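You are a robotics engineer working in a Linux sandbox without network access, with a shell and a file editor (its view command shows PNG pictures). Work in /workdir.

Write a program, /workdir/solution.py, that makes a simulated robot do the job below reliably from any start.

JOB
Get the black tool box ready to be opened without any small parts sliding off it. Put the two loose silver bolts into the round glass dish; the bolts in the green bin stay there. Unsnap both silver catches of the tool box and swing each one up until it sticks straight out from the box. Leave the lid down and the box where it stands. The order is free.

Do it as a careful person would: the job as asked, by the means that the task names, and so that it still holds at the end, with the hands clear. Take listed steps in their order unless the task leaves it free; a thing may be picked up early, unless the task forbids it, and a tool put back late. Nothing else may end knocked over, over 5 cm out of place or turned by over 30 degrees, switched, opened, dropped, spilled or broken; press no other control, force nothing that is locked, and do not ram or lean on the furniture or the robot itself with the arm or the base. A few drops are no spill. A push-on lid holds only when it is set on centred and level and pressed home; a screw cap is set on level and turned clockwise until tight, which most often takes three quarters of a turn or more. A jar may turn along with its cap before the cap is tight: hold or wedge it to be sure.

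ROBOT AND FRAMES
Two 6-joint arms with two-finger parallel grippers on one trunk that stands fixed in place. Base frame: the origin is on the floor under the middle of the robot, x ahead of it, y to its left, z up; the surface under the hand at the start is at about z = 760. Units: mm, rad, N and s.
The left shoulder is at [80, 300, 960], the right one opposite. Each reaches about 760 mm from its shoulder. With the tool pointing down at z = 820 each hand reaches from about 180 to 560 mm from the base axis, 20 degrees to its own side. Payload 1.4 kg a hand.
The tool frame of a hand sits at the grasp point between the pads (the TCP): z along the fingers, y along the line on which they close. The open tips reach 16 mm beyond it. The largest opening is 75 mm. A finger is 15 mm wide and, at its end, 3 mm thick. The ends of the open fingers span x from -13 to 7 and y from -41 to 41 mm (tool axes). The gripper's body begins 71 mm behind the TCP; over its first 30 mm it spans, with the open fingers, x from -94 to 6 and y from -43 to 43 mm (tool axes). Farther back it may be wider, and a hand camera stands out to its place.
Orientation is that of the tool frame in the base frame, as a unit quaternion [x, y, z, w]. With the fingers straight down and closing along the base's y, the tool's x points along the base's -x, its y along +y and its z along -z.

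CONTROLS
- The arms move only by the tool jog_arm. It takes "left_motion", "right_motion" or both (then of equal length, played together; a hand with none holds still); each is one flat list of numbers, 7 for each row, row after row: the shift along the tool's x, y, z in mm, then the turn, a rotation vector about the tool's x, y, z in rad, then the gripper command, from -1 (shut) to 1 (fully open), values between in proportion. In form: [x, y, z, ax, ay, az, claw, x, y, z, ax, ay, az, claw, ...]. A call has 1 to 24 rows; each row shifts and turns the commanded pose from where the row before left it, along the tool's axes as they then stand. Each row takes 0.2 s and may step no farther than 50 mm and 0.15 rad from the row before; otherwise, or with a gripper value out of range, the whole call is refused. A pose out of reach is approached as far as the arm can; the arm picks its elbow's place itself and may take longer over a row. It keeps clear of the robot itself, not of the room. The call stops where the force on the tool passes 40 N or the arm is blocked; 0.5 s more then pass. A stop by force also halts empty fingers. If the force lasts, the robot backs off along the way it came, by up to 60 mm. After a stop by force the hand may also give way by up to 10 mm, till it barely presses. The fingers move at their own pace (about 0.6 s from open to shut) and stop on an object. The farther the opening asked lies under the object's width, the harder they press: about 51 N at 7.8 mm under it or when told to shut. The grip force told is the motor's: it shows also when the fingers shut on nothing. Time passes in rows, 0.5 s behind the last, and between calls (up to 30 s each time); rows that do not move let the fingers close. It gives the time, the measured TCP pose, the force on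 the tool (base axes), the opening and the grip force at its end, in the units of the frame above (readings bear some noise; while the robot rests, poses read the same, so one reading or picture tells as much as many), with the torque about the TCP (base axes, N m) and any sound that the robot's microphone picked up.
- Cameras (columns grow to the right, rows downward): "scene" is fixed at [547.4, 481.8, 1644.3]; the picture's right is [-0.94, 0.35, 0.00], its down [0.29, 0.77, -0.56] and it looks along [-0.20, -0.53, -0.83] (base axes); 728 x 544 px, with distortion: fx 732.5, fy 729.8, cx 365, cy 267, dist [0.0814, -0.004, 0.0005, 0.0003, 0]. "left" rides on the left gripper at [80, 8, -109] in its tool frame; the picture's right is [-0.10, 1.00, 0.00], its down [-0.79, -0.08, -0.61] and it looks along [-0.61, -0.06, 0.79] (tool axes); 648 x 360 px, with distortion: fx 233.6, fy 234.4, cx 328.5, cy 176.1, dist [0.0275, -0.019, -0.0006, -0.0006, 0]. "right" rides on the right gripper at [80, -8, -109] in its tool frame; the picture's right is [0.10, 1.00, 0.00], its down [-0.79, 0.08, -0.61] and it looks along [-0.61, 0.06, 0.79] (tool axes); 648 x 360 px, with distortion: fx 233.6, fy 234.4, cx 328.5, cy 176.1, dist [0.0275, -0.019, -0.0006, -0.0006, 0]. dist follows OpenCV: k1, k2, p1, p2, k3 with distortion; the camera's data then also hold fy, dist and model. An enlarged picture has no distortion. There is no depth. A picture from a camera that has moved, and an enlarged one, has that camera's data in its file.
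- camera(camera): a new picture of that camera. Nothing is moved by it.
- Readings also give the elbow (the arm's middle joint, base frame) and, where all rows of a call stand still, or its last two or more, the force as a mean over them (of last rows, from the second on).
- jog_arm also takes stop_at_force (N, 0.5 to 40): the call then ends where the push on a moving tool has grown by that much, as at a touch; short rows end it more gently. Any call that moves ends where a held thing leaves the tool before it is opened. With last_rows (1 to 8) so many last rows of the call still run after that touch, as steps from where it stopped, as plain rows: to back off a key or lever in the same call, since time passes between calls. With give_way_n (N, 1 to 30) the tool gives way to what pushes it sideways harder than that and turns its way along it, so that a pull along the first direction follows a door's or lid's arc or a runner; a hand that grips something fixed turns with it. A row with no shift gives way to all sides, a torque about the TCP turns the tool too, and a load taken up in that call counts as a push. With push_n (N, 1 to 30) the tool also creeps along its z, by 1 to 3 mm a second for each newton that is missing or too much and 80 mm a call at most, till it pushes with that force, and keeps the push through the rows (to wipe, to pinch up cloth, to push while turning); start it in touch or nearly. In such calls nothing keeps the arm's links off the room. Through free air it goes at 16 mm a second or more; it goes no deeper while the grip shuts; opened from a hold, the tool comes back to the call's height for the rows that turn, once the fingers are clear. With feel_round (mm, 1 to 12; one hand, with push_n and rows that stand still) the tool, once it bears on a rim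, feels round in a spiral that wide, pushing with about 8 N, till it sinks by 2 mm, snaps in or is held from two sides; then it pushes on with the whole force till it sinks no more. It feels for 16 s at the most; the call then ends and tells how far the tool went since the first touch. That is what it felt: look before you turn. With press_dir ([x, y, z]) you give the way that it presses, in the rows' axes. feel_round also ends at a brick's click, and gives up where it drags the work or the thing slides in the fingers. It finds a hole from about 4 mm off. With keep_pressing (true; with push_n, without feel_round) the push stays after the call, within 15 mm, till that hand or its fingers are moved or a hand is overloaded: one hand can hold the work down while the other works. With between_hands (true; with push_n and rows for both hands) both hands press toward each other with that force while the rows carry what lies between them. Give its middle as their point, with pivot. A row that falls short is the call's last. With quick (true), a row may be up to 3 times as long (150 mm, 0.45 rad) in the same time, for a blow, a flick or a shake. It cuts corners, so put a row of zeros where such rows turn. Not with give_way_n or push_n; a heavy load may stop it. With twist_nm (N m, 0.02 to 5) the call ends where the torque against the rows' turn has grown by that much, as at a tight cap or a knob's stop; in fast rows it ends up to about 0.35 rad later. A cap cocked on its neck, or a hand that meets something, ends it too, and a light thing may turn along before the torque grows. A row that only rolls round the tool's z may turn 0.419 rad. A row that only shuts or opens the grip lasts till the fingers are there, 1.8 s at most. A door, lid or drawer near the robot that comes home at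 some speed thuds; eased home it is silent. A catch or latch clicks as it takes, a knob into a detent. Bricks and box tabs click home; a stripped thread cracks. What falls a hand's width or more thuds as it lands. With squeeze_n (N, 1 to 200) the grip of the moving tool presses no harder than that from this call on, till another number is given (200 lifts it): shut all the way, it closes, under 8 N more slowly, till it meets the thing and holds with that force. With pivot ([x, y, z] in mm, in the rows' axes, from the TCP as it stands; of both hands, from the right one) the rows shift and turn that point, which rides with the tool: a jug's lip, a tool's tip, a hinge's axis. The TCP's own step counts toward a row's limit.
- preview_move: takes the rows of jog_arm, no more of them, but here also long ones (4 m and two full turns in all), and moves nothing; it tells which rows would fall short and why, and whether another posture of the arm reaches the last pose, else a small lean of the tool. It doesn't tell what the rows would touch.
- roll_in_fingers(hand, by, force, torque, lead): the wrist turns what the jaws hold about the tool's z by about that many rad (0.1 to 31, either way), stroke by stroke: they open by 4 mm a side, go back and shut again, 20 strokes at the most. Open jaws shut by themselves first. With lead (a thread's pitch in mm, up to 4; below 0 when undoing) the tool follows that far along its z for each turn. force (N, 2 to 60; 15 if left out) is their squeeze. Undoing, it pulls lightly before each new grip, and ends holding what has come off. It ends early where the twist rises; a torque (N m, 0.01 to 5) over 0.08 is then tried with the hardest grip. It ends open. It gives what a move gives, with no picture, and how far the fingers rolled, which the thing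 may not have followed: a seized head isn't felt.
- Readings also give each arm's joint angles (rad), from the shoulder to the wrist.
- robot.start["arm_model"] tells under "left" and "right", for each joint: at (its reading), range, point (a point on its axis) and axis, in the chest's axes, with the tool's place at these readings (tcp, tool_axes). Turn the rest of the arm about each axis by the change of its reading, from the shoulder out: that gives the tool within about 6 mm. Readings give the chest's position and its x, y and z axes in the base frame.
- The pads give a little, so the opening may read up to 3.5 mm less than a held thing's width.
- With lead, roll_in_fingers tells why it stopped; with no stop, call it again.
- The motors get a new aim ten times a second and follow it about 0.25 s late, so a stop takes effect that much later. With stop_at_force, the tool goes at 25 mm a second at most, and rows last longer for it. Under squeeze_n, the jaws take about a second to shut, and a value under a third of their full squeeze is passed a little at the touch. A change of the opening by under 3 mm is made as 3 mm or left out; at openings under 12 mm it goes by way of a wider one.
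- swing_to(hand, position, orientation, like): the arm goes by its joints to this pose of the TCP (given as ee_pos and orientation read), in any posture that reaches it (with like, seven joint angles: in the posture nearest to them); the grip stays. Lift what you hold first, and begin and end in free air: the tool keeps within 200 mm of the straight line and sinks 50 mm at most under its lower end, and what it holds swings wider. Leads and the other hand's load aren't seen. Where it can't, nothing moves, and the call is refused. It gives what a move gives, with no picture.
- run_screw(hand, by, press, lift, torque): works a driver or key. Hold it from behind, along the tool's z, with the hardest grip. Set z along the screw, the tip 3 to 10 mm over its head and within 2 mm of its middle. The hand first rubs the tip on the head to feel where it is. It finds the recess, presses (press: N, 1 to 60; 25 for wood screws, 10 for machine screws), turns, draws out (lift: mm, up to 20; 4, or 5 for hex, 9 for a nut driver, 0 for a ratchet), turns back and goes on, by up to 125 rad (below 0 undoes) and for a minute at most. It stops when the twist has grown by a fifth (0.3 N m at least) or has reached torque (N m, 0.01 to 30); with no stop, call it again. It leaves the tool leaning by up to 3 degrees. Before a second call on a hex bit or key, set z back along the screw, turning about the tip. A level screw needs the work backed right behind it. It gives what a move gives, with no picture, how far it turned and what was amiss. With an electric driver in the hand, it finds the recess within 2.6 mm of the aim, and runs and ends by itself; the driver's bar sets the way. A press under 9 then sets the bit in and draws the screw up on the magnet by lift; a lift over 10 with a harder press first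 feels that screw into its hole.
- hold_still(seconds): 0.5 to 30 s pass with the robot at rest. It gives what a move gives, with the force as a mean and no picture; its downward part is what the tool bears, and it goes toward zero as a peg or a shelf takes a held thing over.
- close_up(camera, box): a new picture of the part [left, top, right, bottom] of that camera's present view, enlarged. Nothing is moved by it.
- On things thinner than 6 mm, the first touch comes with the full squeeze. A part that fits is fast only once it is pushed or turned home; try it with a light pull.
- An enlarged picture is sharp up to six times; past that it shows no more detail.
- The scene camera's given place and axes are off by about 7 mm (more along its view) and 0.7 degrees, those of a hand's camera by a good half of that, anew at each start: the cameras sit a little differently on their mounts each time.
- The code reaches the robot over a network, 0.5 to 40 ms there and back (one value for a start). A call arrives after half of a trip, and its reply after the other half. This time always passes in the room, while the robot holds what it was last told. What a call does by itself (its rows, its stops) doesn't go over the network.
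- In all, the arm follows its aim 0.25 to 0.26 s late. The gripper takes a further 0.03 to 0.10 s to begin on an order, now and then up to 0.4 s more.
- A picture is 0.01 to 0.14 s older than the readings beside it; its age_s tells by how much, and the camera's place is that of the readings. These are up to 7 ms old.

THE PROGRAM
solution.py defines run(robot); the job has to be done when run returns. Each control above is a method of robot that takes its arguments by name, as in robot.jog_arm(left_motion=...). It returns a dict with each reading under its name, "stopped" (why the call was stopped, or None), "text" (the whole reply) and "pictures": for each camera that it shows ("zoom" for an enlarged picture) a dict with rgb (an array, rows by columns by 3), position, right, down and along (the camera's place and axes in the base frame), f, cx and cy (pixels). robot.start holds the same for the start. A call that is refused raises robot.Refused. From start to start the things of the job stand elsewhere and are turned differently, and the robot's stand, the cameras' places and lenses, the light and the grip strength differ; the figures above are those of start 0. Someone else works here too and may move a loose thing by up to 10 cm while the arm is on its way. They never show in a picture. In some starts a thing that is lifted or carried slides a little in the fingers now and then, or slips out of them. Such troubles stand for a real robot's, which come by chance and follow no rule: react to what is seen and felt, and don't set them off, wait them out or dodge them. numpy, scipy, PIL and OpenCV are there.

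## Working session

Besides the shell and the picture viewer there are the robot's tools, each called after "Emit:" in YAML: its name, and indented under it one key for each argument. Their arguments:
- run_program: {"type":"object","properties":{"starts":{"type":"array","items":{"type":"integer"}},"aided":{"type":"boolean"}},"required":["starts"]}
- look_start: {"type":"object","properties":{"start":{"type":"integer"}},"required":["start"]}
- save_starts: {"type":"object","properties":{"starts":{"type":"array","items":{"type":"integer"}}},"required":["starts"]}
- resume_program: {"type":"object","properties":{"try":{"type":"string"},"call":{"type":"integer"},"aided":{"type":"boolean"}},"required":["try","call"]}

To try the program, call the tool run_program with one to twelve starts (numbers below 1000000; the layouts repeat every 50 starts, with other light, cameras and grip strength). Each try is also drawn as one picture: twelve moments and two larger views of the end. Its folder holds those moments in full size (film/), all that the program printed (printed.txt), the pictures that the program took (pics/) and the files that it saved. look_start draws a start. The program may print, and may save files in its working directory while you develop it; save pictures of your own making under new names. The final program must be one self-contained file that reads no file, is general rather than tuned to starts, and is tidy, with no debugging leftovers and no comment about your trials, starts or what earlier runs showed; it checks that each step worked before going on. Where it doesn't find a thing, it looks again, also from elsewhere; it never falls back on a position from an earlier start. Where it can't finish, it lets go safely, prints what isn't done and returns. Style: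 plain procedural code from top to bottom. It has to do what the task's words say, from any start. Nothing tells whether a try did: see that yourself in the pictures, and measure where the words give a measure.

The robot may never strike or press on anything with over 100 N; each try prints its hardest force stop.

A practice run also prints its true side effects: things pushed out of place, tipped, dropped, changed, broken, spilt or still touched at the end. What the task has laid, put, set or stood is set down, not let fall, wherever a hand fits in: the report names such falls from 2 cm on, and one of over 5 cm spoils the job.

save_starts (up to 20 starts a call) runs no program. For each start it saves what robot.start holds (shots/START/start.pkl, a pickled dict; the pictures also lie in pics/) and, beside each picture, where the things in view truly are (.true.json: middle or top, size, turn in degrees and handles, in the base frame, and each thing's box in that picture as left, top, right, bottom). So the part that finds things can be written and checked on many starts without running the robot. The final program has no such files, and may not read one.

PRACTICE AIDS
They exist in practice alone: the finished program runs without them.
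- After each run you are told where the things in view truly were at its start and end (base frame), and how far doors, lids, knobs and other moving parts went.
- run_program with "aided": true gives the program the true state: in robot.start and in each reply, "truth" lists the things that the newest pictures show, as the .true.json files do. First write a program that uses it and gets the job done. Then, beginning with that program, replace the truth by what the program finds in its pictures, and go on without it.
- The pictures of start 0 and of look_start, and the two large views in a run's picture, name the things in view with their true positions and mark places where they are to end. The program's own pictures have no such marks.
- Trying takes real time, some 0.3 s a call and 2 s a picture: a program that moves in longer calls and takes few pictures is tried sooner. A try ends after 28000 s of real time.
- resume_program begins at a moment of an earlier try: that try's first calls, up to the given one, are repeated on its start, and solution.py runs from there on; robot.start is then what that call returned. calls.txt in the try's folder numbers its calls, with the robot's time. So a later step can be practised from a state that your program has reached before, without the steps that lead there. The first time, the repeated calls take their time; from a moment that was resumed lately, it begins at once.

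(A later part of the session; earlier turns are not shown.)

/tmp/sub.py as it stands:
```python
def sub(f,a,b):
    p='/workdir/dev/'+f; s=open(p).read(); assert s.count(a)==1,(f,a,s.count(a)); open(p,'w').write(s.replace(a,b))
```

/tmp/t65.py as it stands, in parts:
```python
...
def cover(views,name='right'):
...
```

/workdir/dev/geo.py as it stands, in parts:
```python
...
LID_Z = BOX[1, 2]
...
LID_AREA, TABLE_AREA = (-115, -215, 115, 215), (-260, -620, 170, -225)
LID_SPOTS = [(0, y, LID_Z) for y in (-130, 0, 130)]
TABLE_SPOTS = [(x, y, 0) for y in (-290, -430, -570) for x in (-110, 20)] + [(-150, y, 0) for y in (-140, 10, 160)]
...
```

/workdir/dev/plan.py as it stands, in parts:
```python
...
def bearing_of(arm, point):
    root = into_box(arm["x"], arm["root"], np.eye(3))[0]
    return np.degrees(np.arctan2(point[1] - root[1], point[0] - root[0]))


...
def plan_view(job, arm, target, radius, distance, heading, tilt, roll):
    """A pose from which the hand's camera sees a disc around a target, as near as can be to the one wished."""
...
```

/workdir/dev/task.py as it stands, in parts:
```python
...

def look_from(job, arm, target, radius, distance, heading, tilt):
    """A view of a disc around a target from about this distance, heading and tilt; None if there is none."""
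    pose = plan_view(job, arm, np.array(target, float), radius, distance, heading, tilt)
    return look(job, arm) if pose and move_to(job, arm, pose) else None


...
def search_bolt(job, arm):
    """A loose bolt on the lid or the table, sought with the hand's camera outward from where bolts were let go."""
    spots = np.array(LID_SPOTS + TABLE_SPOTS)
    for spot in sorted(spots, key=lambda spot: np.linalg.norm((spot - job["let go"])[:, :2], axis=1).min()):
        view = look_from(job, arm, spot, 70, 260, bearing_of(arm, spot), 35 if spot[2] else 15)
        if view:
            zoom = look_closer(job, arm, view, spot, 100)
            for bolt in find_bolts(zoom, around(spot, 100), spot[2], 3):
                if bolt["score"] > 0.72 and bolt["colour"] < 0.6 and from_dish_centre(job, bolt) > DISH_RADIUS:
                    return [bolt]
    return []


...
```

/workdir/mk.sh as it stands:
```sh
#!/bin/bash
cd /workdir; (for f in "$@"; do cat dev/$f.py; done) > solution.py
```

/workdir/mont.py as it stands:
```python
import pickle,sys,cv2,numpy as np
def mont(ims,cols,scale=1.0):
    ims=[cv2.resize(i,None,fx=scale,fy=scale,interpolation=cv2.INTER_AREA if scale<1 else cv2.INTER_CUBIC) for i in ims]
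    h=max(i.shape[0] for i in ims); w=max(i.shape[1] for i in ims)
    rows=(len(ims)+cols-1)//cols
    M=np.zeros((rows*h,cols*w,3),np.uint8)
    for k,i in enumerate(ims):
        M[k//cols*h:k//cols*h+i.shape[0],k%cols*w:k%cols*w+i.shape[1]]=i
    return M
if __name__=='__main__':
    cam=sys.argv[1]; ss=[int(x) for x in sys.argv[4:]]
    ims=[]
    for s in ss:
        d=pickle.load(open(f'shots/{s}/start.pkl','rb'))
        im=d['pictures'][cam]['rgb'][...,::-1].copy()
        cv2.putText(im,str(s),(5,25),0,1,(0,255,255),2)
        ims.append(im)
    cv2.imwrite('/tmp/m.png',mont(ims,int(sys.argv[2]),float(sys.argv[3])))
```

```bash
cd /workdir/dev; cat dbg.py spy.py; cat drop.py e15.py e16.py; cat /tmp/sub.py; cat ../nt.sh; cat /tmp/t65.py
```

```text
import pickle,sys,json,os,time,glob
sys.path.insert(0,'/workdir')
np.set_printoptions(precision=2,suppress=True,linewidth=200)
from mont import mont
def disp(view): return np.ascontiguousarray(np.clip(view['image'],0,255).astype(np.uint8)[...,::-1])
def dots(view,X,pose=None,sc=1.5,im=None,col=(0,255,0)):
    if im is None:
        im=disp(view); im[view['clear']==0]//=2
        im=cv2.resize(im,None,fx=sc,fy=sc,interpolation=cv2.INTER_CUBIC)
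    for u in project(view,X[:,:3],pose): cv2.circle(im,tuple(int(v) for v in np.round((u+.5)*sc-.5)),1,col,-1)
    return im
def box_truth(T):
    return np.r_[np.array([t for t in T if t['name']=='tool box'][0]['centre'][:2])+[4.5,0],760]
def mkarm(h): return dict(root=np.array([60,-300 if h=='right' else 300,960.]),name=h)
def readq(r,h):
    q=np.array(r[h+'_joint angles'])[JOINTS]
    return q if h=='right' else q*[-1,1,1,1,-1,-1]+[0,0,0,0,np.pi,0]
def true_bolts(T,org):
    return [dict(pos=np.array(t['centre'])-org,yaw=np.radians(t['yaw']),floor=LID_Z if t['centre'][2]>900 else 0.) for t in T if t['name']=='bolt']
def bolt_err(b,TB):
    t=min(TB,key=lambda t:np.linalg.norm(t['pos']-b['pos'])); d=b['pos']-t['pos']; a=bolt_axis(t)
    return '%.2f f%.2f (%.0f,%.0f,%.0f)'%(b['score'],b.get('flip',0),d@a,np.cross(a,d)[2],(np.degrees(b['yaw']-t['yaw'])+180)%360-180)
def say_pinch(job,arm,b,P):
    axes=P['axes']; slope=np.degrees(np.arcsin(abs(axes[2,1]))); skew=np.degrees(np.arcsin(abs(unit(axes[:,1]*[1,1,0])@bolt_axis(b))))
    p=pinch_pose(b,axes,P['along'],P['aside'],P['opening']); q,ok=solve(arm,p,axes,0)
    room=bolt_distance(place_points(p,axes,hand_spheres(arm,P['opening'])[0]),b).min()
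    return '%s c%.1f t%.0f sl%.0f sk%.0f s%.0f a%.0f op%.0f J5 %.0f J6 %.0f gap%.0f/%.0f'%(arm['name'][0],P['cost'],np.degrees(np.arccos(-axes[2,2])),slope,skew,P['along'],P['aside'],P['opening'],np.degrees(q[4])-90,np.degrees(q[5]),clearance(job,arm,p,axes,P['opening'],[b],True),room)
def draw_bolt(view,b,im,sc,col=(0,255,0)):
    E,S=bolt_model((view['pose'][0]-b['pos'])@bolt_turn(b['yaw']))
    return dots(view,b['pos']+E[:,:3]@bolt_turn(b['yaw']).T,sc=sc,im=im,col=col)
def crop_at(view,im,p,sc,r=90):
    u=((project(view,p[None])[0]+.5)*sc).astype(int); im=cv2.copyMakeBorder(im,r,r,r,r,cv2.BORDER_CONSTANT); u=np.clip(u,0,np.array(im.shape[1::-1])-2*r)
    return im[u[1]:u[1]+2*r,u[0]:u[0]+2*r].copy()
LID_AREA=(-115,-215,115,215)
def bolts_on_lid(v,limit=4): return find_bolts(v,LID_AREA,LID_Z,limit)
def replay(path):
    job,D=load(path); org=box_truth(D['start']['truth']); V=[]
    for l in D['log']:
        job['reading']=l['read']
        if l['cam']=='scene':
            v=make_view(l['pic']); est=job['scene']
        else:
            est=job[l['cam']]; v=hand_view(job,est,l['pic']); est['cov']=est['cov']+np.diag(np.r_[.3,.3,0,0,[.0015]*6,[0]*6]**2)
        v['ok']=register(v,est,box_edges(camera_pose(v,est['x'])[0],HANDS)); v['pose']=camera_pose(v,est['x'])
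        v.update(tag=l['tag'],cam=l['cam'],path=path,TB=true_bolts(l['truth'],org),dish=next(((np.array(t['centre'])-org)*[1,1,0] for t in l['truth'] if t['name']=='glass dish'),None))
        V.append(v)
    return V
def logged(path):
    job,D=load(path); org=box_truth(D['start']['truth']) if 'truth' in D['start'] else None; V=[]
    for i,l in enumerate(D['log']):
        job['reading']=l['read']
        if l['cam']=='scene': v=make_view(l['pic'])
        else: job[l['cam']]['x']=l['x']; v=hand_view(job,job[l['cam']],l['pic'])
        v['pose']=camera_pose(v,l['x']); v.update({k:l[k] for k in l if k not in('pic',)}); v.update(i=i,path=path,org=org)
        if l['truth']: v['TB']=true_bolts(l['truth'],org)
        V.append(v)
    return V
def show(v,sc=1.0):
    im=dots(v,box_edges(v['pose'][0],[]),sc=sc)
    dots(v,np.vstack(sum((cuboid_edges(p,v['pose'][0],8) for p in HANDLE),[])),sc=sc,im=im,col=(255,200,0))
    for b in v.get('found',[]): draw_bolt(v,b,im,sc,(0,0,255) if b['score']<.6 else (255,0,255))
    if 'catch' in v: dots(v,np.vstack(catch_edges(v['side'],v['catch'][0])),sc=sc,im=im,col=(0,0,255))
    if 'dish' in v:
        for u in dish_outline(v,v['dish'][0][None],0)[0]: cv2.circle(im,tuple(int(a) for a in (u+.5)*sc),1,(255,0,0),-1)
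    cv2.putText(im,'%s #%d %s'%(v['path'][9:],v['i'],v['tag']),(5,16),0,.5,(0,255,255),1)
    return im
LOG=[]; MOV=[]; NOTES=[]; STACK=[]; JOB={}
def note(*a):
    NOTES.append('%5.1f '%(JOB['job']['reading']['t'] if JOB else 0)+' '.join(str(np.round(x,1)) if isinstance(x,(np.ndarray,float)) else str(x) for x in a))
def wrap(name,after=None):
    f=globals()[name]
    def g(*a,**k):
        STACK.append(name)
        try: r=f(*a,**k)
        finally: STACK.pop()
        if after: after(r,*a,**k)
        return r
    globals()[name]=g
def after_play(r,job,arm,path,*a,**k):
    MOV.append(dict(h=arm['name'],path=path,q=joints(job,arm),ok=r,t=job['reading']['t'],f=job['reading'][arm['name']+'_force'],op=opening_of(job,arm),tag='/'.join(STACK),pose=hand_pose(job,arm)))
    if not r: note('STOP','/'.join(STACK),job['reading']['stopped'],[k for k in job['reading'] if 'reach' in k],hand_pose(job,arm)[0])
    snd={k:v for k,v in job['reading'].items() if ('sound' in k or 'heard' in k) and v}
    if snd and 'swing_catch' not in STACK: note('SOUND','/'.join(STACK),snd)
def fb(B): return ' '.join('[%.0f %.0f y%.0f c%.2f s%.2f]'%(*b['pos'][:2],np.degrees(b['yaw'])%360,b['colour'],b['score']) for b in B)
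def after_look(v,job,arm):
    LOG[-1].update(x=arm['x'].copy(),cov=arm['cov'].copy(),fit=v['fit'],placed=v['placed'],load=list(arm['load']))
    if not v['placed'] and ('calibrate' in STACK or 'hover_over' in STACK or 'work_catch' in STACK or 'measure_catch' in STACK): note('look unplaced',STACK[-1],v['fit'])
def say_move(job,P):
    arm,b,axes=P['arm'],P['bolt'],P['axes']
    if 'drag' not in P: return 'pinch '+say_pinch(job,arm,b,P)
    return 'RAKE %s'%P['kind'][0]+'%s c%.1f t%.0f op%.0f gap%.0f to %s'%(arm['name'][0],P['cost'],np.degrees(np.arccos(-axes[2,2])),P['opening'],clearance(job,arm,P['pos'],axes,P['opening'],[b],True),(b['pos']+P['drag'])[:2].round())
def after_down(r,job,arm,pos,axes):
    m=[m for m in MOV if m['tag'].endswith('set_down')][-3]; note('down',m['pose'][0]-pos,'tilt %.0f'%np.degrees(np.arccos(-axes[2,2])),'op %.1f'%m['op'])
def after_work(r,job,arm,*a):
    note('work',r,[round(m['op'],1) for m in MOV[-4:]])
wrap('play',after_play); wrap('start_job',lambda job,r:JOB.update(job=job)); wrap('look',after_look)
wrap('look_closer',lambda v,job,arm,*a:LOG[-1].update(x=arm['x'].copy())); wrap('look_at_lid',lambda v,job:(LOG[-1].update(x=job['scene']['x'].copy()),v['placed'] or note('SCENE unplaced')))
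wrap('find_bolts',lambda r,v,area,h,l:(LOG[-1].update(area=area,height=h,found=[dict(b) for b in r]),note('bolts',STACK[-1],'#%d'%(len(LOG)-1),fb(r))))
wrap('refit_bolt',lambda r,v,b:(LOG[-1].update(found=[dict(b,pos=b['pos']+r[0],score=r[1])],prior=dict(b)),note('refit #%d'%(len(LOG)-1),r[0],'%.2f'%r[1])))
wrap('find_dish',lambda r,v,area:(LOG[-1].update(dish=r),note('dish',STACK[-2],'#%d'%(len(LOG)-1),r[0],'%.2f'%r[1])))
wrap('find_catch_angle',lambda r,v,side:(LOG[-1].update(catch=r,side=side),note('catch',side,'#%d'%(len(LOG)-1),'%.1f %.2f'%r)))
wrap('choose_move',lambda P,job:note(say_move(job,P)))
wrap('take_bolt',lambda r,job,P:note('take',r,opening_of(job,P['arm'])))
wrap('hover_over',lambda r,job,P:r or note('hover False'))
wrap('set_down',after_down); wrap('work_catch',after_work)
wrap('travel',lambda r,*a,**k:r or note('travel False','/'.join(STACK)))
wrap('plan_view',lambda r,*a,**k:r or note('no view','/'.join(STACK)))
for n in('calibrate','spot_dish','locate_dish','check_dish','search_bolt','find_loose_bolts','lay_in_dish','measure_catch','swing_catch','trim','lay_on_lid','go_home','rake_bolt','draw_through_handle','close_in'): wrap(n)
class Spy:
    def __init__(s,r): s.r=r; s.start=r.start; s.Refused=r.Refused
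    def __getattr__(s,n):
        f=getattr(s.r,n)
        if n not in('camera','close_up'): return f
        def g(**k):
            r=f(**k); job=JOB['job']; p=dict(r['pictures'][k['camera'] if n=='camera' else 'zoom'])
            LOG.append(dict(cam=k['camera'],tag='/'.join(STACK),pic=p,truth=r.get('truth'),zoom=n!='camera',read={k:v for k,v in job['reading'].items() if k not in('pictures','text','truth')}))
            return r
        return g
_run=run
def run(robot):
    try: _run(Spy(robot))
    finally:
        pickle.dump(dict(start=robot.start,log=LOG,mov=MOV),open('log.pkl','wb')); open('notes.txt','w').write('\n'.join(NOTES)+'\n')
# practice only: let each bolt go once somewhere on the way to the dish
_play=play; DROPS={'left':2}; _rng=np.random.default_rng(int(time.time()*1000)%100000)
def play(job,arm,path,*a):
    if STACK[-2:]==['lay_in_dish','travel'] and DROPS['left'] and len(path)>5 and pose_at(arm,path[0])[0][2]>150:
        DROPS['left']-=1; P=pose_at(arm,path)[0]; ks=[k for k in range(len(path)) if P[k,1]<-195]
        k=ks[_rng.integers(max(1,len(ks)-1))]
        _play(job,arm,path[:k+1]); note('DROP',hand_pose(job,arm)[0]); _play(job,arm,arm['aim'][None],22); _play(job,arm,arm['aim'][None],0); return False
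    return _play(job,arm,path,*a)
def open_catch(job,arm): pass
# experiment: watch the bolt during a pinch (aided), no catches
_play=play
def play(job,arm,path,openings=None):
    r=_play(job,arm,path,openings)
    if STACK and STACK[-1] in('take_bolt','rake_bolt'):
        rr=job['robot'].close_up(camera='scene',box=[300,100,560,360])
        org=box_truth(job['robot'].start['truth'])
        note('watch',hand_pose(job,arm)[0],opening_of(job,arm),[(b['pos'].round(1).tolist(),round(np.degrees(b['yaw']))) for b in true_bolts(rr['truth'],org)])
    return r
def open_catch(job,arm): pass
def search_bolt(job,arm): return []
# experiment: leave a bolt under the handle first, then go on normally; no catches
_cm=choose_move; _draw=draw_through_handle; FIRST={'todo':True}
def choose_move(job):
    if len(job['bolts'])==1 and FIRST['todo']:
        P=plan_draw(job,job['right'],job['bolts'][0])
        if P['cost']<25: note(say_move(job,P)); return P
    return _cm(job)
def draw_through_handle(job, draw):
    if not FIRST['todo']: return _draw(job,draw)
    FIRST['todo']=False
    arm, front, axes, drag = (draw[key] for key in ("arm", "pos", "axes", "drag"))
    nod = from_rotvec(np.radians(2.5) * unit(np.cross(UP, axes[:, 2])))
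    raised, pressing = nod.T @ axes, nod @ axes
    glide(job, arm, front + 5 * UP, raised, 8)
    for share in (0, 0.7):
        glide(job, arm, front - share * drag + 5 * UP, raised, 5)
        trim(job, arm, front - share * drag + 5 * UP, raised)
    part=(draw['bolt']['pos'][0]+np.random.default_rng(int(time.time())).uniform(0,16))/-drag[0]
    glide(job, arm, front - drag + 5 * UP, raised, 5)
    glide(job, arm, front - drag - 5 * UP, pressing, 5)
    glide(job, arm, front - (1-part)*drag - 5 * UP, pressing, 5)
    glide(job, arm, front - (1-part)*drag + 5 * UP, raised, 5)
    glide(job, arm, front + 5 * UP, raised, 5)
    glide(job, arm, above(arm, front, axes, 45), axes, 12)
def open_catch(job,arm): pass
def sub(f,a,b):
    p='/workdir/dev/'+f; s=open(p).read(); assert s.count(a)==1,(f,a,s.count(a)); open(p,'w').write(s.replace(a,b))
#!/bin/bash
# brief notes of a run: only the unusual lines
for d in runs/$1_start*; do echo "== $d $(cat $d/printed.txt | tr '\n' ' ' | cut -c1-300)"; python3 - $d <<'P'
import sys,re
L=open(sys.argv[1]+'/notes.txt').read().split('\n'); out=[]
for l in L:
    w=l.split()
    if len(w)<2: continue
    k=w[1]
    if k=='pinch': out.append('P%s%s'%(w[2],w[3]))
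    elif k=='RAKE': out.append('RAKE%s%s'%(w[2],w[3]))
    elif k=='refit': out.append('f'+w[-1])
    elif k=='take': out.append('T' if w[2]=='True' else 'MISS')
    elif k=='down': out.append('D'+re.sub(r'\s+',' ',l[l.index('['):l.index(']')+1]))
    elif k=='bolts': out.append({'find_loose_bolts':'L','check_dish':'C','search_bolt':'S'}[w[2]]+'('+','.join(re.findall(r's(\S+)\]',l)[:3])+')')
    elif k=='catch': out.append('%s%.0f/%s'%(w[2][0],float(w[4]),w[5]))
    elif k=='dish':
        if float(w[-1])<.8: out.append('dish'+w[-1])
    elif k=='work':
        if w[2]!='True': out.append('<'+l+'>')
    elif k=='look': out.append('unpl:'+w[3][:5])
    else: out.append('<'+l[:170]+'>')
print('  ',' '.join(out))
P
done
exec(open('/workdir/dev/rep.py').read())
job,D=load('runs/035_start4025')
rng=np.random.default_rng(0)
B=np.c_[rng.uniform(-85,85,600),rng.uniform(-185,130,600),np.full(600,LID_Z+7)]; yaw=rng.uniform(0,np.pi,600)
PT=B[:,None]+np.linspace(-27,27,7)[None,:,None]*np.c_[np.cos(yaw),np.sin(yaw),0*yaw][:,None]
ok=np.min([cuboid_distance(PT,p).min(1) for p in HANDLE_POSTS],axis=0)>5; B=B[ok]; PT=PT[ok]
def cover(views,name='right'):
  for box in ((579.5,0),(629.5,50),(679.5,0),(679.5,100)):
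    arm=job[name]; arm['x'][:]=0; arm['x'][:3]=np.r_[box,760]; seen=np.zeros(len(B),bool); o=''
    for spot,rad,dist,swing,tilt,roll in views:
        spot=np.r_[spot,LID_Z]
        p=plan_view(job,arm,spot,rad,dist,bearing_of(arm,spot)+swing,tilt,roll)
        if not p: o+=' none'; continue
        eye=p[0]+p[1]@arm['lens']; e=unit(eye-spot)
        vis=(~hidden_by_box(eye,PT,1)).mean(1)>0.8
        vis&=(np.abs(B-spot)[:,:2].max(1)<90)&(unit(eye-B)[:,2]>0.33)
        seen|=vis; o+=' el%.0f az%.0f d%.0f'%(np.degrees(np.arcsin(e[2])),np.degrees(np.arctan2(-e[1],-e[0])),np.linalg.norm(eye-spot))
    print(box,'%.2f'%seen.mean(),'behind handle %.2f'%seen[(B[:,0]>10)&(np.abs(B[:,1])<70)].mean(),o)

for roll in (95,-95):
  for tilt in (55,):
    print(roll,tilt); cover([(p,30,240,0,tilt,roll) for p in ((0,-130),(-50,0),(55,0),(0,130))])
```

```bash
cd /workdir; cat dev/rep.py; python3 - <<'E'
exec(open('/tmp/sub.py').read())
sub('task.py','''def look_from(job, arm, target, radius, distance, heading, tilt):
    """A view of a disc around a target from about this distance, heading and tilt; None if there is none."""
    pose = plan_view(job, arm, np.array(target, float), radius, distance, heading, tilt)''','''def look_from(job, arm, target, radius, distance, heading, tilt, roll=0):
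    """A view of a disc around a target from about this distance and way of the hand; None if there is none."""
    pose = plan_view(job, arm, np.array(target, float), radius, distance, heading, tilt, roll)''')
E
sed -i '/^for roll in (95,-95):/,$d' /tmp/t65.py; cp /tmp/t65.py /tmp/t66.py; cat >> /tmp/t66.py <<'E'
for S in (((0,-130),(-50,0),(55,0),(0,130)),((0,-130),(-50,0),(55,-45),(55,45),(0,130)),((-30,-130),(50,-130),(-50,0),(55,-30),(55,50),(0,130))):
    print(S); cover([(p,30,240,0,55,-95) for p in S])
E
time python3 /tmp/t66.py
```

```text
for f in ('kin','geo','reg','mot','see','find','plan','task','dbg'): exec(open(f'/workdir/dev/{f}.py').read())
os.chdir('/workdir')
class Fake: pass
def load(path):
    D=pickle.load(open(path+'/log.pkl','rb')); r=Fake(); r.start=D['start']; job=start_job(r); return job,D
((0, -130), (-50, 0), (55, 0), (0, 130))
(579.5, 0) 0.93 behind handle 0.86  el71 az52 d238 el70 az72 d234 el67 az67 d228 el65 az70 d240
(629.5, 50) 0.91 behind handle 0.83  el71 az55 d238 el71 az69 d242 el65 az54 d233 el57 az68 d245
(679.5, 0) 0.90 behind handle 0.76  el69 az42 d240 el73 az54 d231 el59 az52 d234 el56 az60 d246
(679.5, 100) 0.88 behind handle 0.73  el65 az54 d240 el65 az68 d226 el53 az55 d262 el49 az65 d265
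((0, -130), (-50, 0), (55, -45), (55, 45), (0, 130))
(579.5, 0) 0.93 behind handle 0.87  el71 az52 d238 el70 az72 d234 el74 az58 d232 el70 az63 d240 el65 az70 d240
(629.5, 50) 0.91 behind handle 0.83  el71 az55 d238 el71 az69 d242 el63 az59 d231 el58 az61 d245 el57 az68 d245
(679.5, 0) 0.89 behind handle 0.73  el69 az42 d240 el73 az54 d231 el59 az48 d233 el55 az53 d245 el56 az60 d246
(679.5, 100) 0.88 behind handle 0.75  el65 az54 d240 el65 az68 d226 el55 az57 d252 el50 az56 d264 el49 az65 d265
((-30, -130), (50, -130), (-50, 0), (55, -30), (55, 50), (0, 130))
(579.5, 0) 0.92 behind handle 0.84  el71 az53 d238 el70 az49 d239 el70 az72 d234 el70 az57 d241 el66 az58 d232 el65 az70 d240
(629.5, 50) 0.91 behind handle 0.83  el71 az56 d238 el68 az54 d229 el71 az69 d242 el66 az54 d247 el58 az61 d243 el57 az68 d245
(679.5, 0) 0.91 behind handle 0.82  el71 az50 d238 el61 az49 d241 el73 az54 d231 el64 az50 d251 el57 az49 d242 el56 az60 d246
(679.5, 100) 0.88 behind handle 0.74  el71 az60 d228 el59 az48 d242 el65 az68 d226 el54 az52 d240 el50 az59 d262 el49 az65 d265
real	0m11.411s
user	0m11.896s
sys	0m0.331s
```

```bash
cd /workdir; python3 - <<'E'
exec(open('/tmp/sub.py').read())
sub('geo.py','LID_SPOTS = [(0, y, LID_Z) for y in (-130, 0, 130)]','LID_SPOTS = [(x, y, LID_Z) for x, y in ((0, -130), (-50, 0), (55, 0), (0, 130))]')
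sub('task.py','''        view = look_from(job, arm, spot, 70, 260, bearing_of(arm, spot), 35 if spot[2] else 15)
''','''        radius, distance, tilt, roll = (30, 240, 55, -95) if spot[2] == LID_Z else (70, 260, 15, 0)
        view = look_from(job, arm, spot, radius, distance, bearing_of(arm, spot), tilt, roll)
''')
E
./mk.sh kin geo reg mot see find plan task dbg spy; python3 -c "import solution"; cp -r dev /tmp/dev_bak6
```

```text
(no output)
```

Emit:
run_program:
  starts: [4025,5003,5017]

```text
start 4025: the program ran to its end; ended at 294 s after 201 calls; force stops 0; side effects: none; picture: runs/037_start4025/film.png
truly, at the start (base frame, mm): bolt middle [563.0, -98.0, 945.0], turned 40.0 degrees; glass dish middle [570.0, -424.0, 772.0], turned 91.0 degrees; bolt middle [631.0, -33.0, 945.0], turned 59.0 degrees; right tool box catch middle [469.0, -112.0, 870.0], turned to -0.0 degrees (shut 0.0, open 100.0); left tool box catch middle [469.0, 112.0, 870.0], turned to -0.0 degrees (shut 0.0, open 100.0); debug probe middle [678.0, -354.0, 764.0], turned -90.0 degrees; tool box lid middle [579.0, 0.0, 925.0], turned to -0.0 degrees (shut 0.0, open 105.0); cream debug wire middle [736.0, -269.0, 782.0]; tool box middle [575.0, 0.0, 820.0], turned -90.0 degrees; green debug wire middle [740.0, -272.0, 785.0]; blue debug wire middle [739.0, -270.0, 780.0]; purple debug wire middle [742.0, -272.0, 778.0]; orange jumper wire middle [759.0, -199.0, 849.0]; long white jumper wire middle [777.0, -168.0, 864.0]; pink jumper wire middle [779.0, -173.0, 859.0]; small logic chip middle [804.0, -208.0, 886.0], turned -90.0 degrees
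truly, at the end (base frame, mm): bolt middle [576.0, -434.0, 773.0], turned 10.0 degrees; glass dish middle [570.0, -424.0, 772.0], turned 91.0 degrees; bolt middle [573.0, -412.0, 773.0], turned 2.0 degrees; right tool box catch middle [449.0, -112.0, 905.0], turned to 88.4 degrees (shut 0.0, open 100.0); left tool box catch middle [449.0, 112.0, 906.0], turned to 90.9 degrees (shut 0.0, open 100.0); flux brush middle [669.0, -660.0, 766.0], turned -90.0 degrees; scrap tray middle [695.0, -790.0, 770.0], turned -90.0 degrees; tool box lid middle [579.0, 0.0, 925.0], turned to -0.0 degrees (shut 0.0, open 105.0)
truly, parts that move: right tool box catch turns from 0 (shut) to 100 (open) degrees: -0 at the start, -0 to 88.9 on the way, 88.4 at the end; left tool box catch turns from 0 (shut) to 100 (open) degrees: -0 at the start, -0 to 90.9 on the way, 90.9 at the end; tool box lid turns from 0 (shut) to 105 (open) degrees: -0 at the start, -0 to -0 on the way, -0 at the end; lamp shade turns from 0 (shut) to 40 (open) degrees: 0 at the start, 0 to 0 on the way, 0 at the end

start 5003: the program ran to its end; ended at 264 s after 179 calls; force stops 0; side effects: none; picture: runs/037_start5003/film.png
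truly, at the start (base frame, mm): bolt middle [736.0, -3.0, 945.0], turned -58.0 degrees; glass dish middle [688.0, -425.0, 772.0], turned 51.0 degrees; bolt middle [612.0, 12.0, 945.0], turned -96.0 degrees; right tool box catch middle [569.0, -112.0, 870.0], turned to -0.0 degrees (shut 0.0, open 100.0); left tool box catch middle [569.0, 112.0, 870.0], turned to -0.0 degrees (shut 0.0, open 100.0); debug probe middle [778.0, -354.0, 764.0], turned -90.0 degrees; tool box lid middle [679.0, 0.0, 925.0], turned to -0.0 degrees (shut 0.0, open 105.0); tool box middle [675.0, 0.0, 820.0], turned -90.0 degrees
truly, at the end (base frame, mm): bolt middle [688.0, -411.0, 771.0], turned 171.0 degrees; glass dish middle [688.0, -425.0, 772.0], turned 51.0 degrees; bolt middle [687.0, -439.0, 772.0], turned 172.0 degrees; right tool box catch middle [548.0, -113.0, 905.0], turned to 88.6 degrees (shut 0.0, open 100.0); left tool box catch middle [548.0, 111.0, 905.0], turned to 89.2 degrees (shut 0.0, open 100.0)
truly, parts that move: right tool box catch turns from 0 (shut) to 100 (open) degrees: -0 at the start, -0 to 89 on the way, 88.6 at the end; left tool box catch turns from 0 (shut) to 100 (open) degrees: -0 at the start, -0 to 89.2 on the way, 89.2 at the end; tool box lid turns from 0 (shut) to 105 (open) degrees: -0 at the start, -0 to -0 on the way, -0 at the end; lamp shade turns from 0 (shut) to 40 (open) degrees: 0 at the start, 0 to 0 on the way, 0 at the end; tweezer leg turns from 0 (shut) to 4 (open) degrees: 0 at the start, 0 to 0 on the way, 0 at the end

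start 5017: the program ran to its end; ended at 223 s after 157 calls; force stops 0; side effects: none; picture: runs/037_start5017/film.png
truly, at the start (base frame, mm): bolt middle [595.0, -20.0, 945.0], turned 112.0 degrees; glass dish middle [451.0, -268.0, 772.0], turned 110.0 degrees; bolt middle [494.0, 30.0, 945.0], turned -96.0 degrees; right tool box catch middle [469.0, -12.0, 870.0], turned to -0.0 degrees (shut 0.0, open 100.0); left tool box catch middle [469.0, 212.0, 870.0], turned to -0.0 degrees (shut 0.0, open 100.0); debug probe middle [678.0, -254.0, 764.0], turned -90.0 degrees; tool box lid middle [579.0, 100.0, 925.0], turned to -0.0 degrees (shut 0.0, open 105.0); tool box middle [575.0, 100.0, 820.0], turned -90.0 degrees; green debug wire middle [740.0, -172.0, 785.0]; blue debug wire middle [739.0, -170.0, 780.0]; purple debug wire middle [742.0, -172.0, 778.0]; red power plug middle [780.0, -345.0, 764.0], turned -90.0 degrees; flux brush middle [669.0, -560.0, 766.0], turned -90.0 degrees; orange jumper wire middle [759.0, -99.0, 849.0]; pink jumper wire middle [779.0, -73.0, 859.0]; long white jumper wire middle [777.0, -68.0, 864.0]
truly, at the end (base frame, mm): bolt middle [455.0, -255.0, 773.0], turned -17.0 degrees; glass dish middle [451.0, -268.0, 772.0], turned 110.0 degrees; bolt middle [450.0, -278.0, 773.0], turned 165.0 degrees; right tool box catch middle [450.0, -13.0, 905.0], turned to 88.4 degrees (shut 0.0, open 100.0); left tool box catch middle [449.0, 211.0, 906.0], turned to 91.3 degrees (shut 0.0, open 100.0); tool box lid middle [579.0, 100.0, 925.0], turned to -0.0 degrees (shut 0.0, open 105.0); tool box middle [576.0, 100.0, 820.0], turned -90.0 degrees
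truly, parts that move: right tool box catch turns from 0 (shut) to 100 (open) degrees: -0 at the start, -0 to 88.7 on the way, 88.4 at the end; left tool box catch turns from 0 (shut) to 100 (open) degrees: -0 at the start, -0 to 91.3 on the way, 91.3 at the end; tool box lid turns from 0 (shut) to 105 (open) degrees: -0 at the start, -0 to -0 on the way, -0 at the end; lamp shade turns from 0 (shut) to 40 (open) degrees: 0 at the start, 0 to 0 on the way, 0 at the end; tweezer leg turns from 0 (shut) to 4 (open) degrees: 0 at the start, 0 to 0 on the way, 0 at the end
```

```bash
cd /workdir; ./nt.sh 037
```

```text
== runs/037_start4025 
   dish0.20 dish0.77 L(1.00,0.65,0.44) Prc0.1 f0.75 T D[-0.1 0.2 0.5] C(1.11,0.35,0.28) L(0.58,0.49,0.48) C(1.09,0.36,0.27) C(1.06,0.34,0.28) C(1.17,0.33,0.24) C(0.92,0.26,0.19) S(1.11,0.80) S(0.39) S(1.02) RAKErrc5.1 f0.58 L(1.01) Prc0.3 f0.85 T D[-0.1 -0.2 -0.6] C(1.10,1.07,0.37) r0/0.99 r32/0.99 r89/0.68 l1/0.99 l33/0.99 l91/0.60
== runs/037_start5003 
   L(1.11,0.87) Prc0.9 f0.05 < 29.8 hover False> L(1.19,0.86,0.43) Prc2.9 f0.84 T D[ 2. -0.6 2.1] C(0.99) L(0.88) RAKEdrc8.0 f0.68 L(1.23) Prc3.4 f0.83 T D[ 1.8 -0.3 4.2] C(0.99,0.96,0.32) r3/0.98 r32/0.99 r87/0.64 l1/0.98 l32/0.98 l88/0.63
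== runs/037_start5017 
   L(1.13,0.84) Prc0.3 f0.73 T D[-1. -0.5 -1.9] C(1.10,0.39) L(0.82) Prc1.5 f0.05 < 72.9 hover False> L(1.16) Prc0.6 f0.88 T D[-0.3 -1.2 -0.7] C(1.09,1.03,0.47) r0/0.98 r32/0.99 r89/0.68 l0/0.97 l33/0.99 l90/0.58
```

View /workdir/runs/037_start4025/film.png

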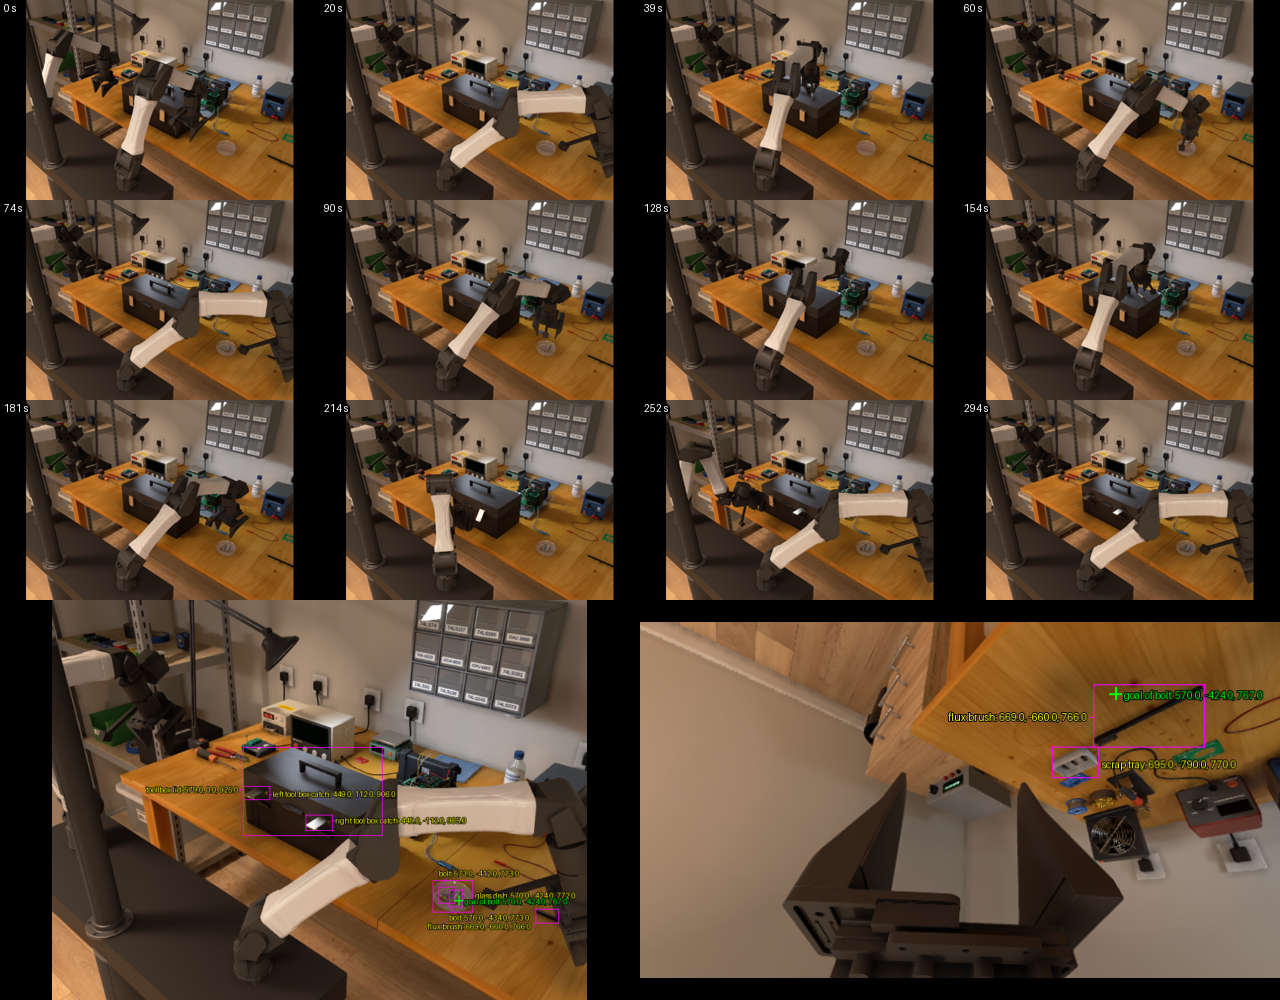

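```bash
cd /workdir; cat runs/037_start4025/notes.txt | cut -c1-220 | head -40
```

```text
 20.1 dish locate_dish #3 [ 150.3 -532.6    4.8] 0.20
 24.8 dish locate_dish #4 [  -0.7 -430.1   -7.6] 0.77
 29.0 bolts find_loose_bolts #6 [-19 -99 y41 c0.13 s1.00] [51 -33 y60 c0.11 s0.65] [34 -44 y16 c0.26 s0.44]
 29.0 pinch r c0.1 t29 sl1 sk1 s-2 a-0 op34 J5 -9 J6 -17 gap13/12
 39.8 refit #7 [0.3 0.2 0.5] 0.75
 48.9 take True 8.3
 55.1 dish lay_in_dish #8 [  -6.5 -424.8    0.6] 0.89
 65.3 down [-0.1  0.2  0.5] tilt 33 op 8.3
 67.9 dish check_dish #9 [  -6.5 -425.2   -0.9] 1.00
 67.9 bolts check_dish #10 [-2 -434 y10 c0.15 s1.11] [-18 -387 y15 c0.29 s0.35] [-33 -455 y318 c0.23 s0.28]
 73.7 bolts find_loose_bolts #12 [54 -29 y61 c0.11 s0.58] [-75 194 y174 c0.14 s0.49] [18 -59 y42 c0.29 s0.48]
 80.3 dish check_dish #13 [  -6.5 -424.8   -1.6] 1.00
 80.3 bolts check_dish #14 [-1 -434 y10 c0.14 s1.09] [-20 -387 y16 c0.27 s0.36] [-33 -454 y316 c0.26 s0.27]
 85.1 dish check_dish #15 [  -6.8 -426.9   -1.7] 1.00
 85.1 bolts check_dish #16 [-2 -435 y10 c0.28 s1.06] [22 -471 y213 c0.09 s0.34] [-45 -439 y292 c0.17 s0.28]
 90.4 dish check_dish #17 [  -6.3 -422.7   -1. ] 1.00
 90.4 bolts check_dish #18 [-2 -433 y11 c0.18 s1.17] [-34 -394 y45 c0.38 s0.33] [8 -461 y16 c0.13 s0.24]
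 95.2 dish check_dish #19 [  -3.6 -425.8    0.1] 1.00
 95.2 bolts check_dish #20 [-0 -434 y10 c0.36 s0.92] [-40 -393 y20 c0.84 s0.26] [-33 -458 y303 c0.69 s0.19]
 99.5 bolts search_bolt #22 [-0 -434 y10 c0.13 s1.11] [96 -341 y93 c1.05 s0.80]
107.2 bolts search_bolt #24 [-2 37 y272 c0.25 s0.39]
110.6 bolts search_bolt #26 [51 -34 y60 c0.03 s1.02]
118.0 RAKE rr c5.1 t61 op4 gap10 to [   9. -150.]
128.9 refit #27 [-0.3  2.   0.9] 0.58
145.8 bolts find_loose_bolts #29 [5 -141 y64 c0.11 s1.01]
145.8 pinch r c0.3 t32 sl6 sk3 s-2 a0 op36 J5 -19 J6 -43 gap48/12
154.9 refit #30 [0.1 0.5 0.7] 0.85
164.6 take True 8.3
170.4 dish lay_in_dish #31 [  -6.1 -425.3    0.8] 0.85
178.7 down [-0.1 -0.2 -0.6] tilt 35 op 8.3
181.5 dish check_dish #32 [  -6.7 -425.3    0.2] 1.00
181.5 bolts check_dish #33 [-6 -412 y3 c0.12 s1.10] [-1 -434 y11 c0.12 s1.07] [-27 -389 y31 c0.85 s0.37]
192.6 catch right #34 0.0 0.99
208.4 work True [29.8, 29.8, 53.8, 53.8]
211.1 catch right #36 32.0 0.99
227.8 work True [29.8, 29.8, 53.8, 53.8]
230.6 catch right #38 88.7 0.68
249.6 catch left #42 0.6 0.99
265.6 work True [29.8, 29.8, 53.8, 53.8]
268.3 catch left #44 33.2 0.99
```

```bash
cd /workdir; ./mk.sh kin geo reg mot see find plan task; awk 'length>120{print FILENAME": "FNR": "length": "$0}' solution.py; python3 - <<'E'
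import ast,re
s=open('/workdir/solution.py').read(); t=ast.parse(s)
names=[n.name for n in t.body if isinstance(n,(ast.FunctionDef,ast.ClassDef))]
for n in t.body:
    if isinstance(n,ast.Assign):
        for x in ast.walk(n.targets[0]):
            if isinstance(x,ast.Name): names.append(x.id)
for n in names:
    c=len(re.findall(r'\b'+n+r'\b',s))
    if c<3: print(n,c,end='; ')
print(); print(len(s.split('\n')))
E
python3 -m pyflakes solution.py 2>&1 | head; python3 -m pycodestyle --max-line-length=120 solution.py 2>&1 | head
```

```text
solution.py: 306: 121:     if np.sum(np.abs(project(view, edges[:, :3], camera_pose(view, prior, in_tool)) - view["centre"]).max(1) < 400) < 25:
solution.py: 551: 143:         arm = {"name": name, "opening": 75.0, "lead": np.zeros(6), "load": [], "calibrated": False, "limits": np.array(model["range"])[JOINTS],
solution.py: 595: 130:     zoom = hand_view(job, arm, enlarge(job, arm["name"], view, corners(centre + np.array([[-size, -size, 0], [size, size, 25]]))))
solution.py: 743: 122:         fit = edge_fit(view, clear, bolt["pos"] + trials[:, :2] @ across, bolt_turn(bolt["yaw"] + trials[:, 2]), edges, 7)
solution.py: 797: 122:     return pixels_of(view, centres[:, None] + (DISH_RADIUS + margin) * outward + DISH_HEIGHT * ~wall_seen[..., None] * UP)
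solution.py: 1114: 121:         cost = (np.degrees(np.arcsin(axes[:, 2] @ axis)) / 8) ** 2 + (trials[:, 1] / 60) ** 2 + (trials[:, 2] / 120) ** 2
box_edges 2; finger_edges 2; edge_distances 2; search_pose 2; match_edges 2; finger_points 2; dish_distance 2; catch_cuboid 2; start_job 2; look_at_lid 2; surface_hits 2; masked_blur 2; metal_evidence 2; fit_bolt 2; refit_bolt 2; match_bolts 2; colourfulness 2; dish_outline 2; find_dish 2; find_catch_angle 2; plan_view 2; lid_hidden 2; plan_rest 2; plan_drag 2; plan_hover 2; plan_lift 2; search_bolt 2; find_loose_bolts 2; choose_move 2; hover_over 2; rake_bolt 2; draw_through_handle 2; slide_bolt 2; take_bolt 2; lay_in_dish 2; move_bolts 2; measure_catch 2; swing_catch 2; work_catch 2; clear_hand 2; run 1; ARM_RADIUS 2; TABLE_Z 2; HANDLE_POSTS 2; CATCH_HINGE 2; FINGER_OUTLINE 2; LID_AREA 2; TABLE_AREA 2; LID_SPOTS 2; REST_REACH 2; UNDER_BAR_TILT 2; BOX_PART 2; MOUNT_SHIFT 2; MOUNT_TURN 2; 
1513
python3.13: No module named pyflakes
python3.13: No module named pycodestyle
```

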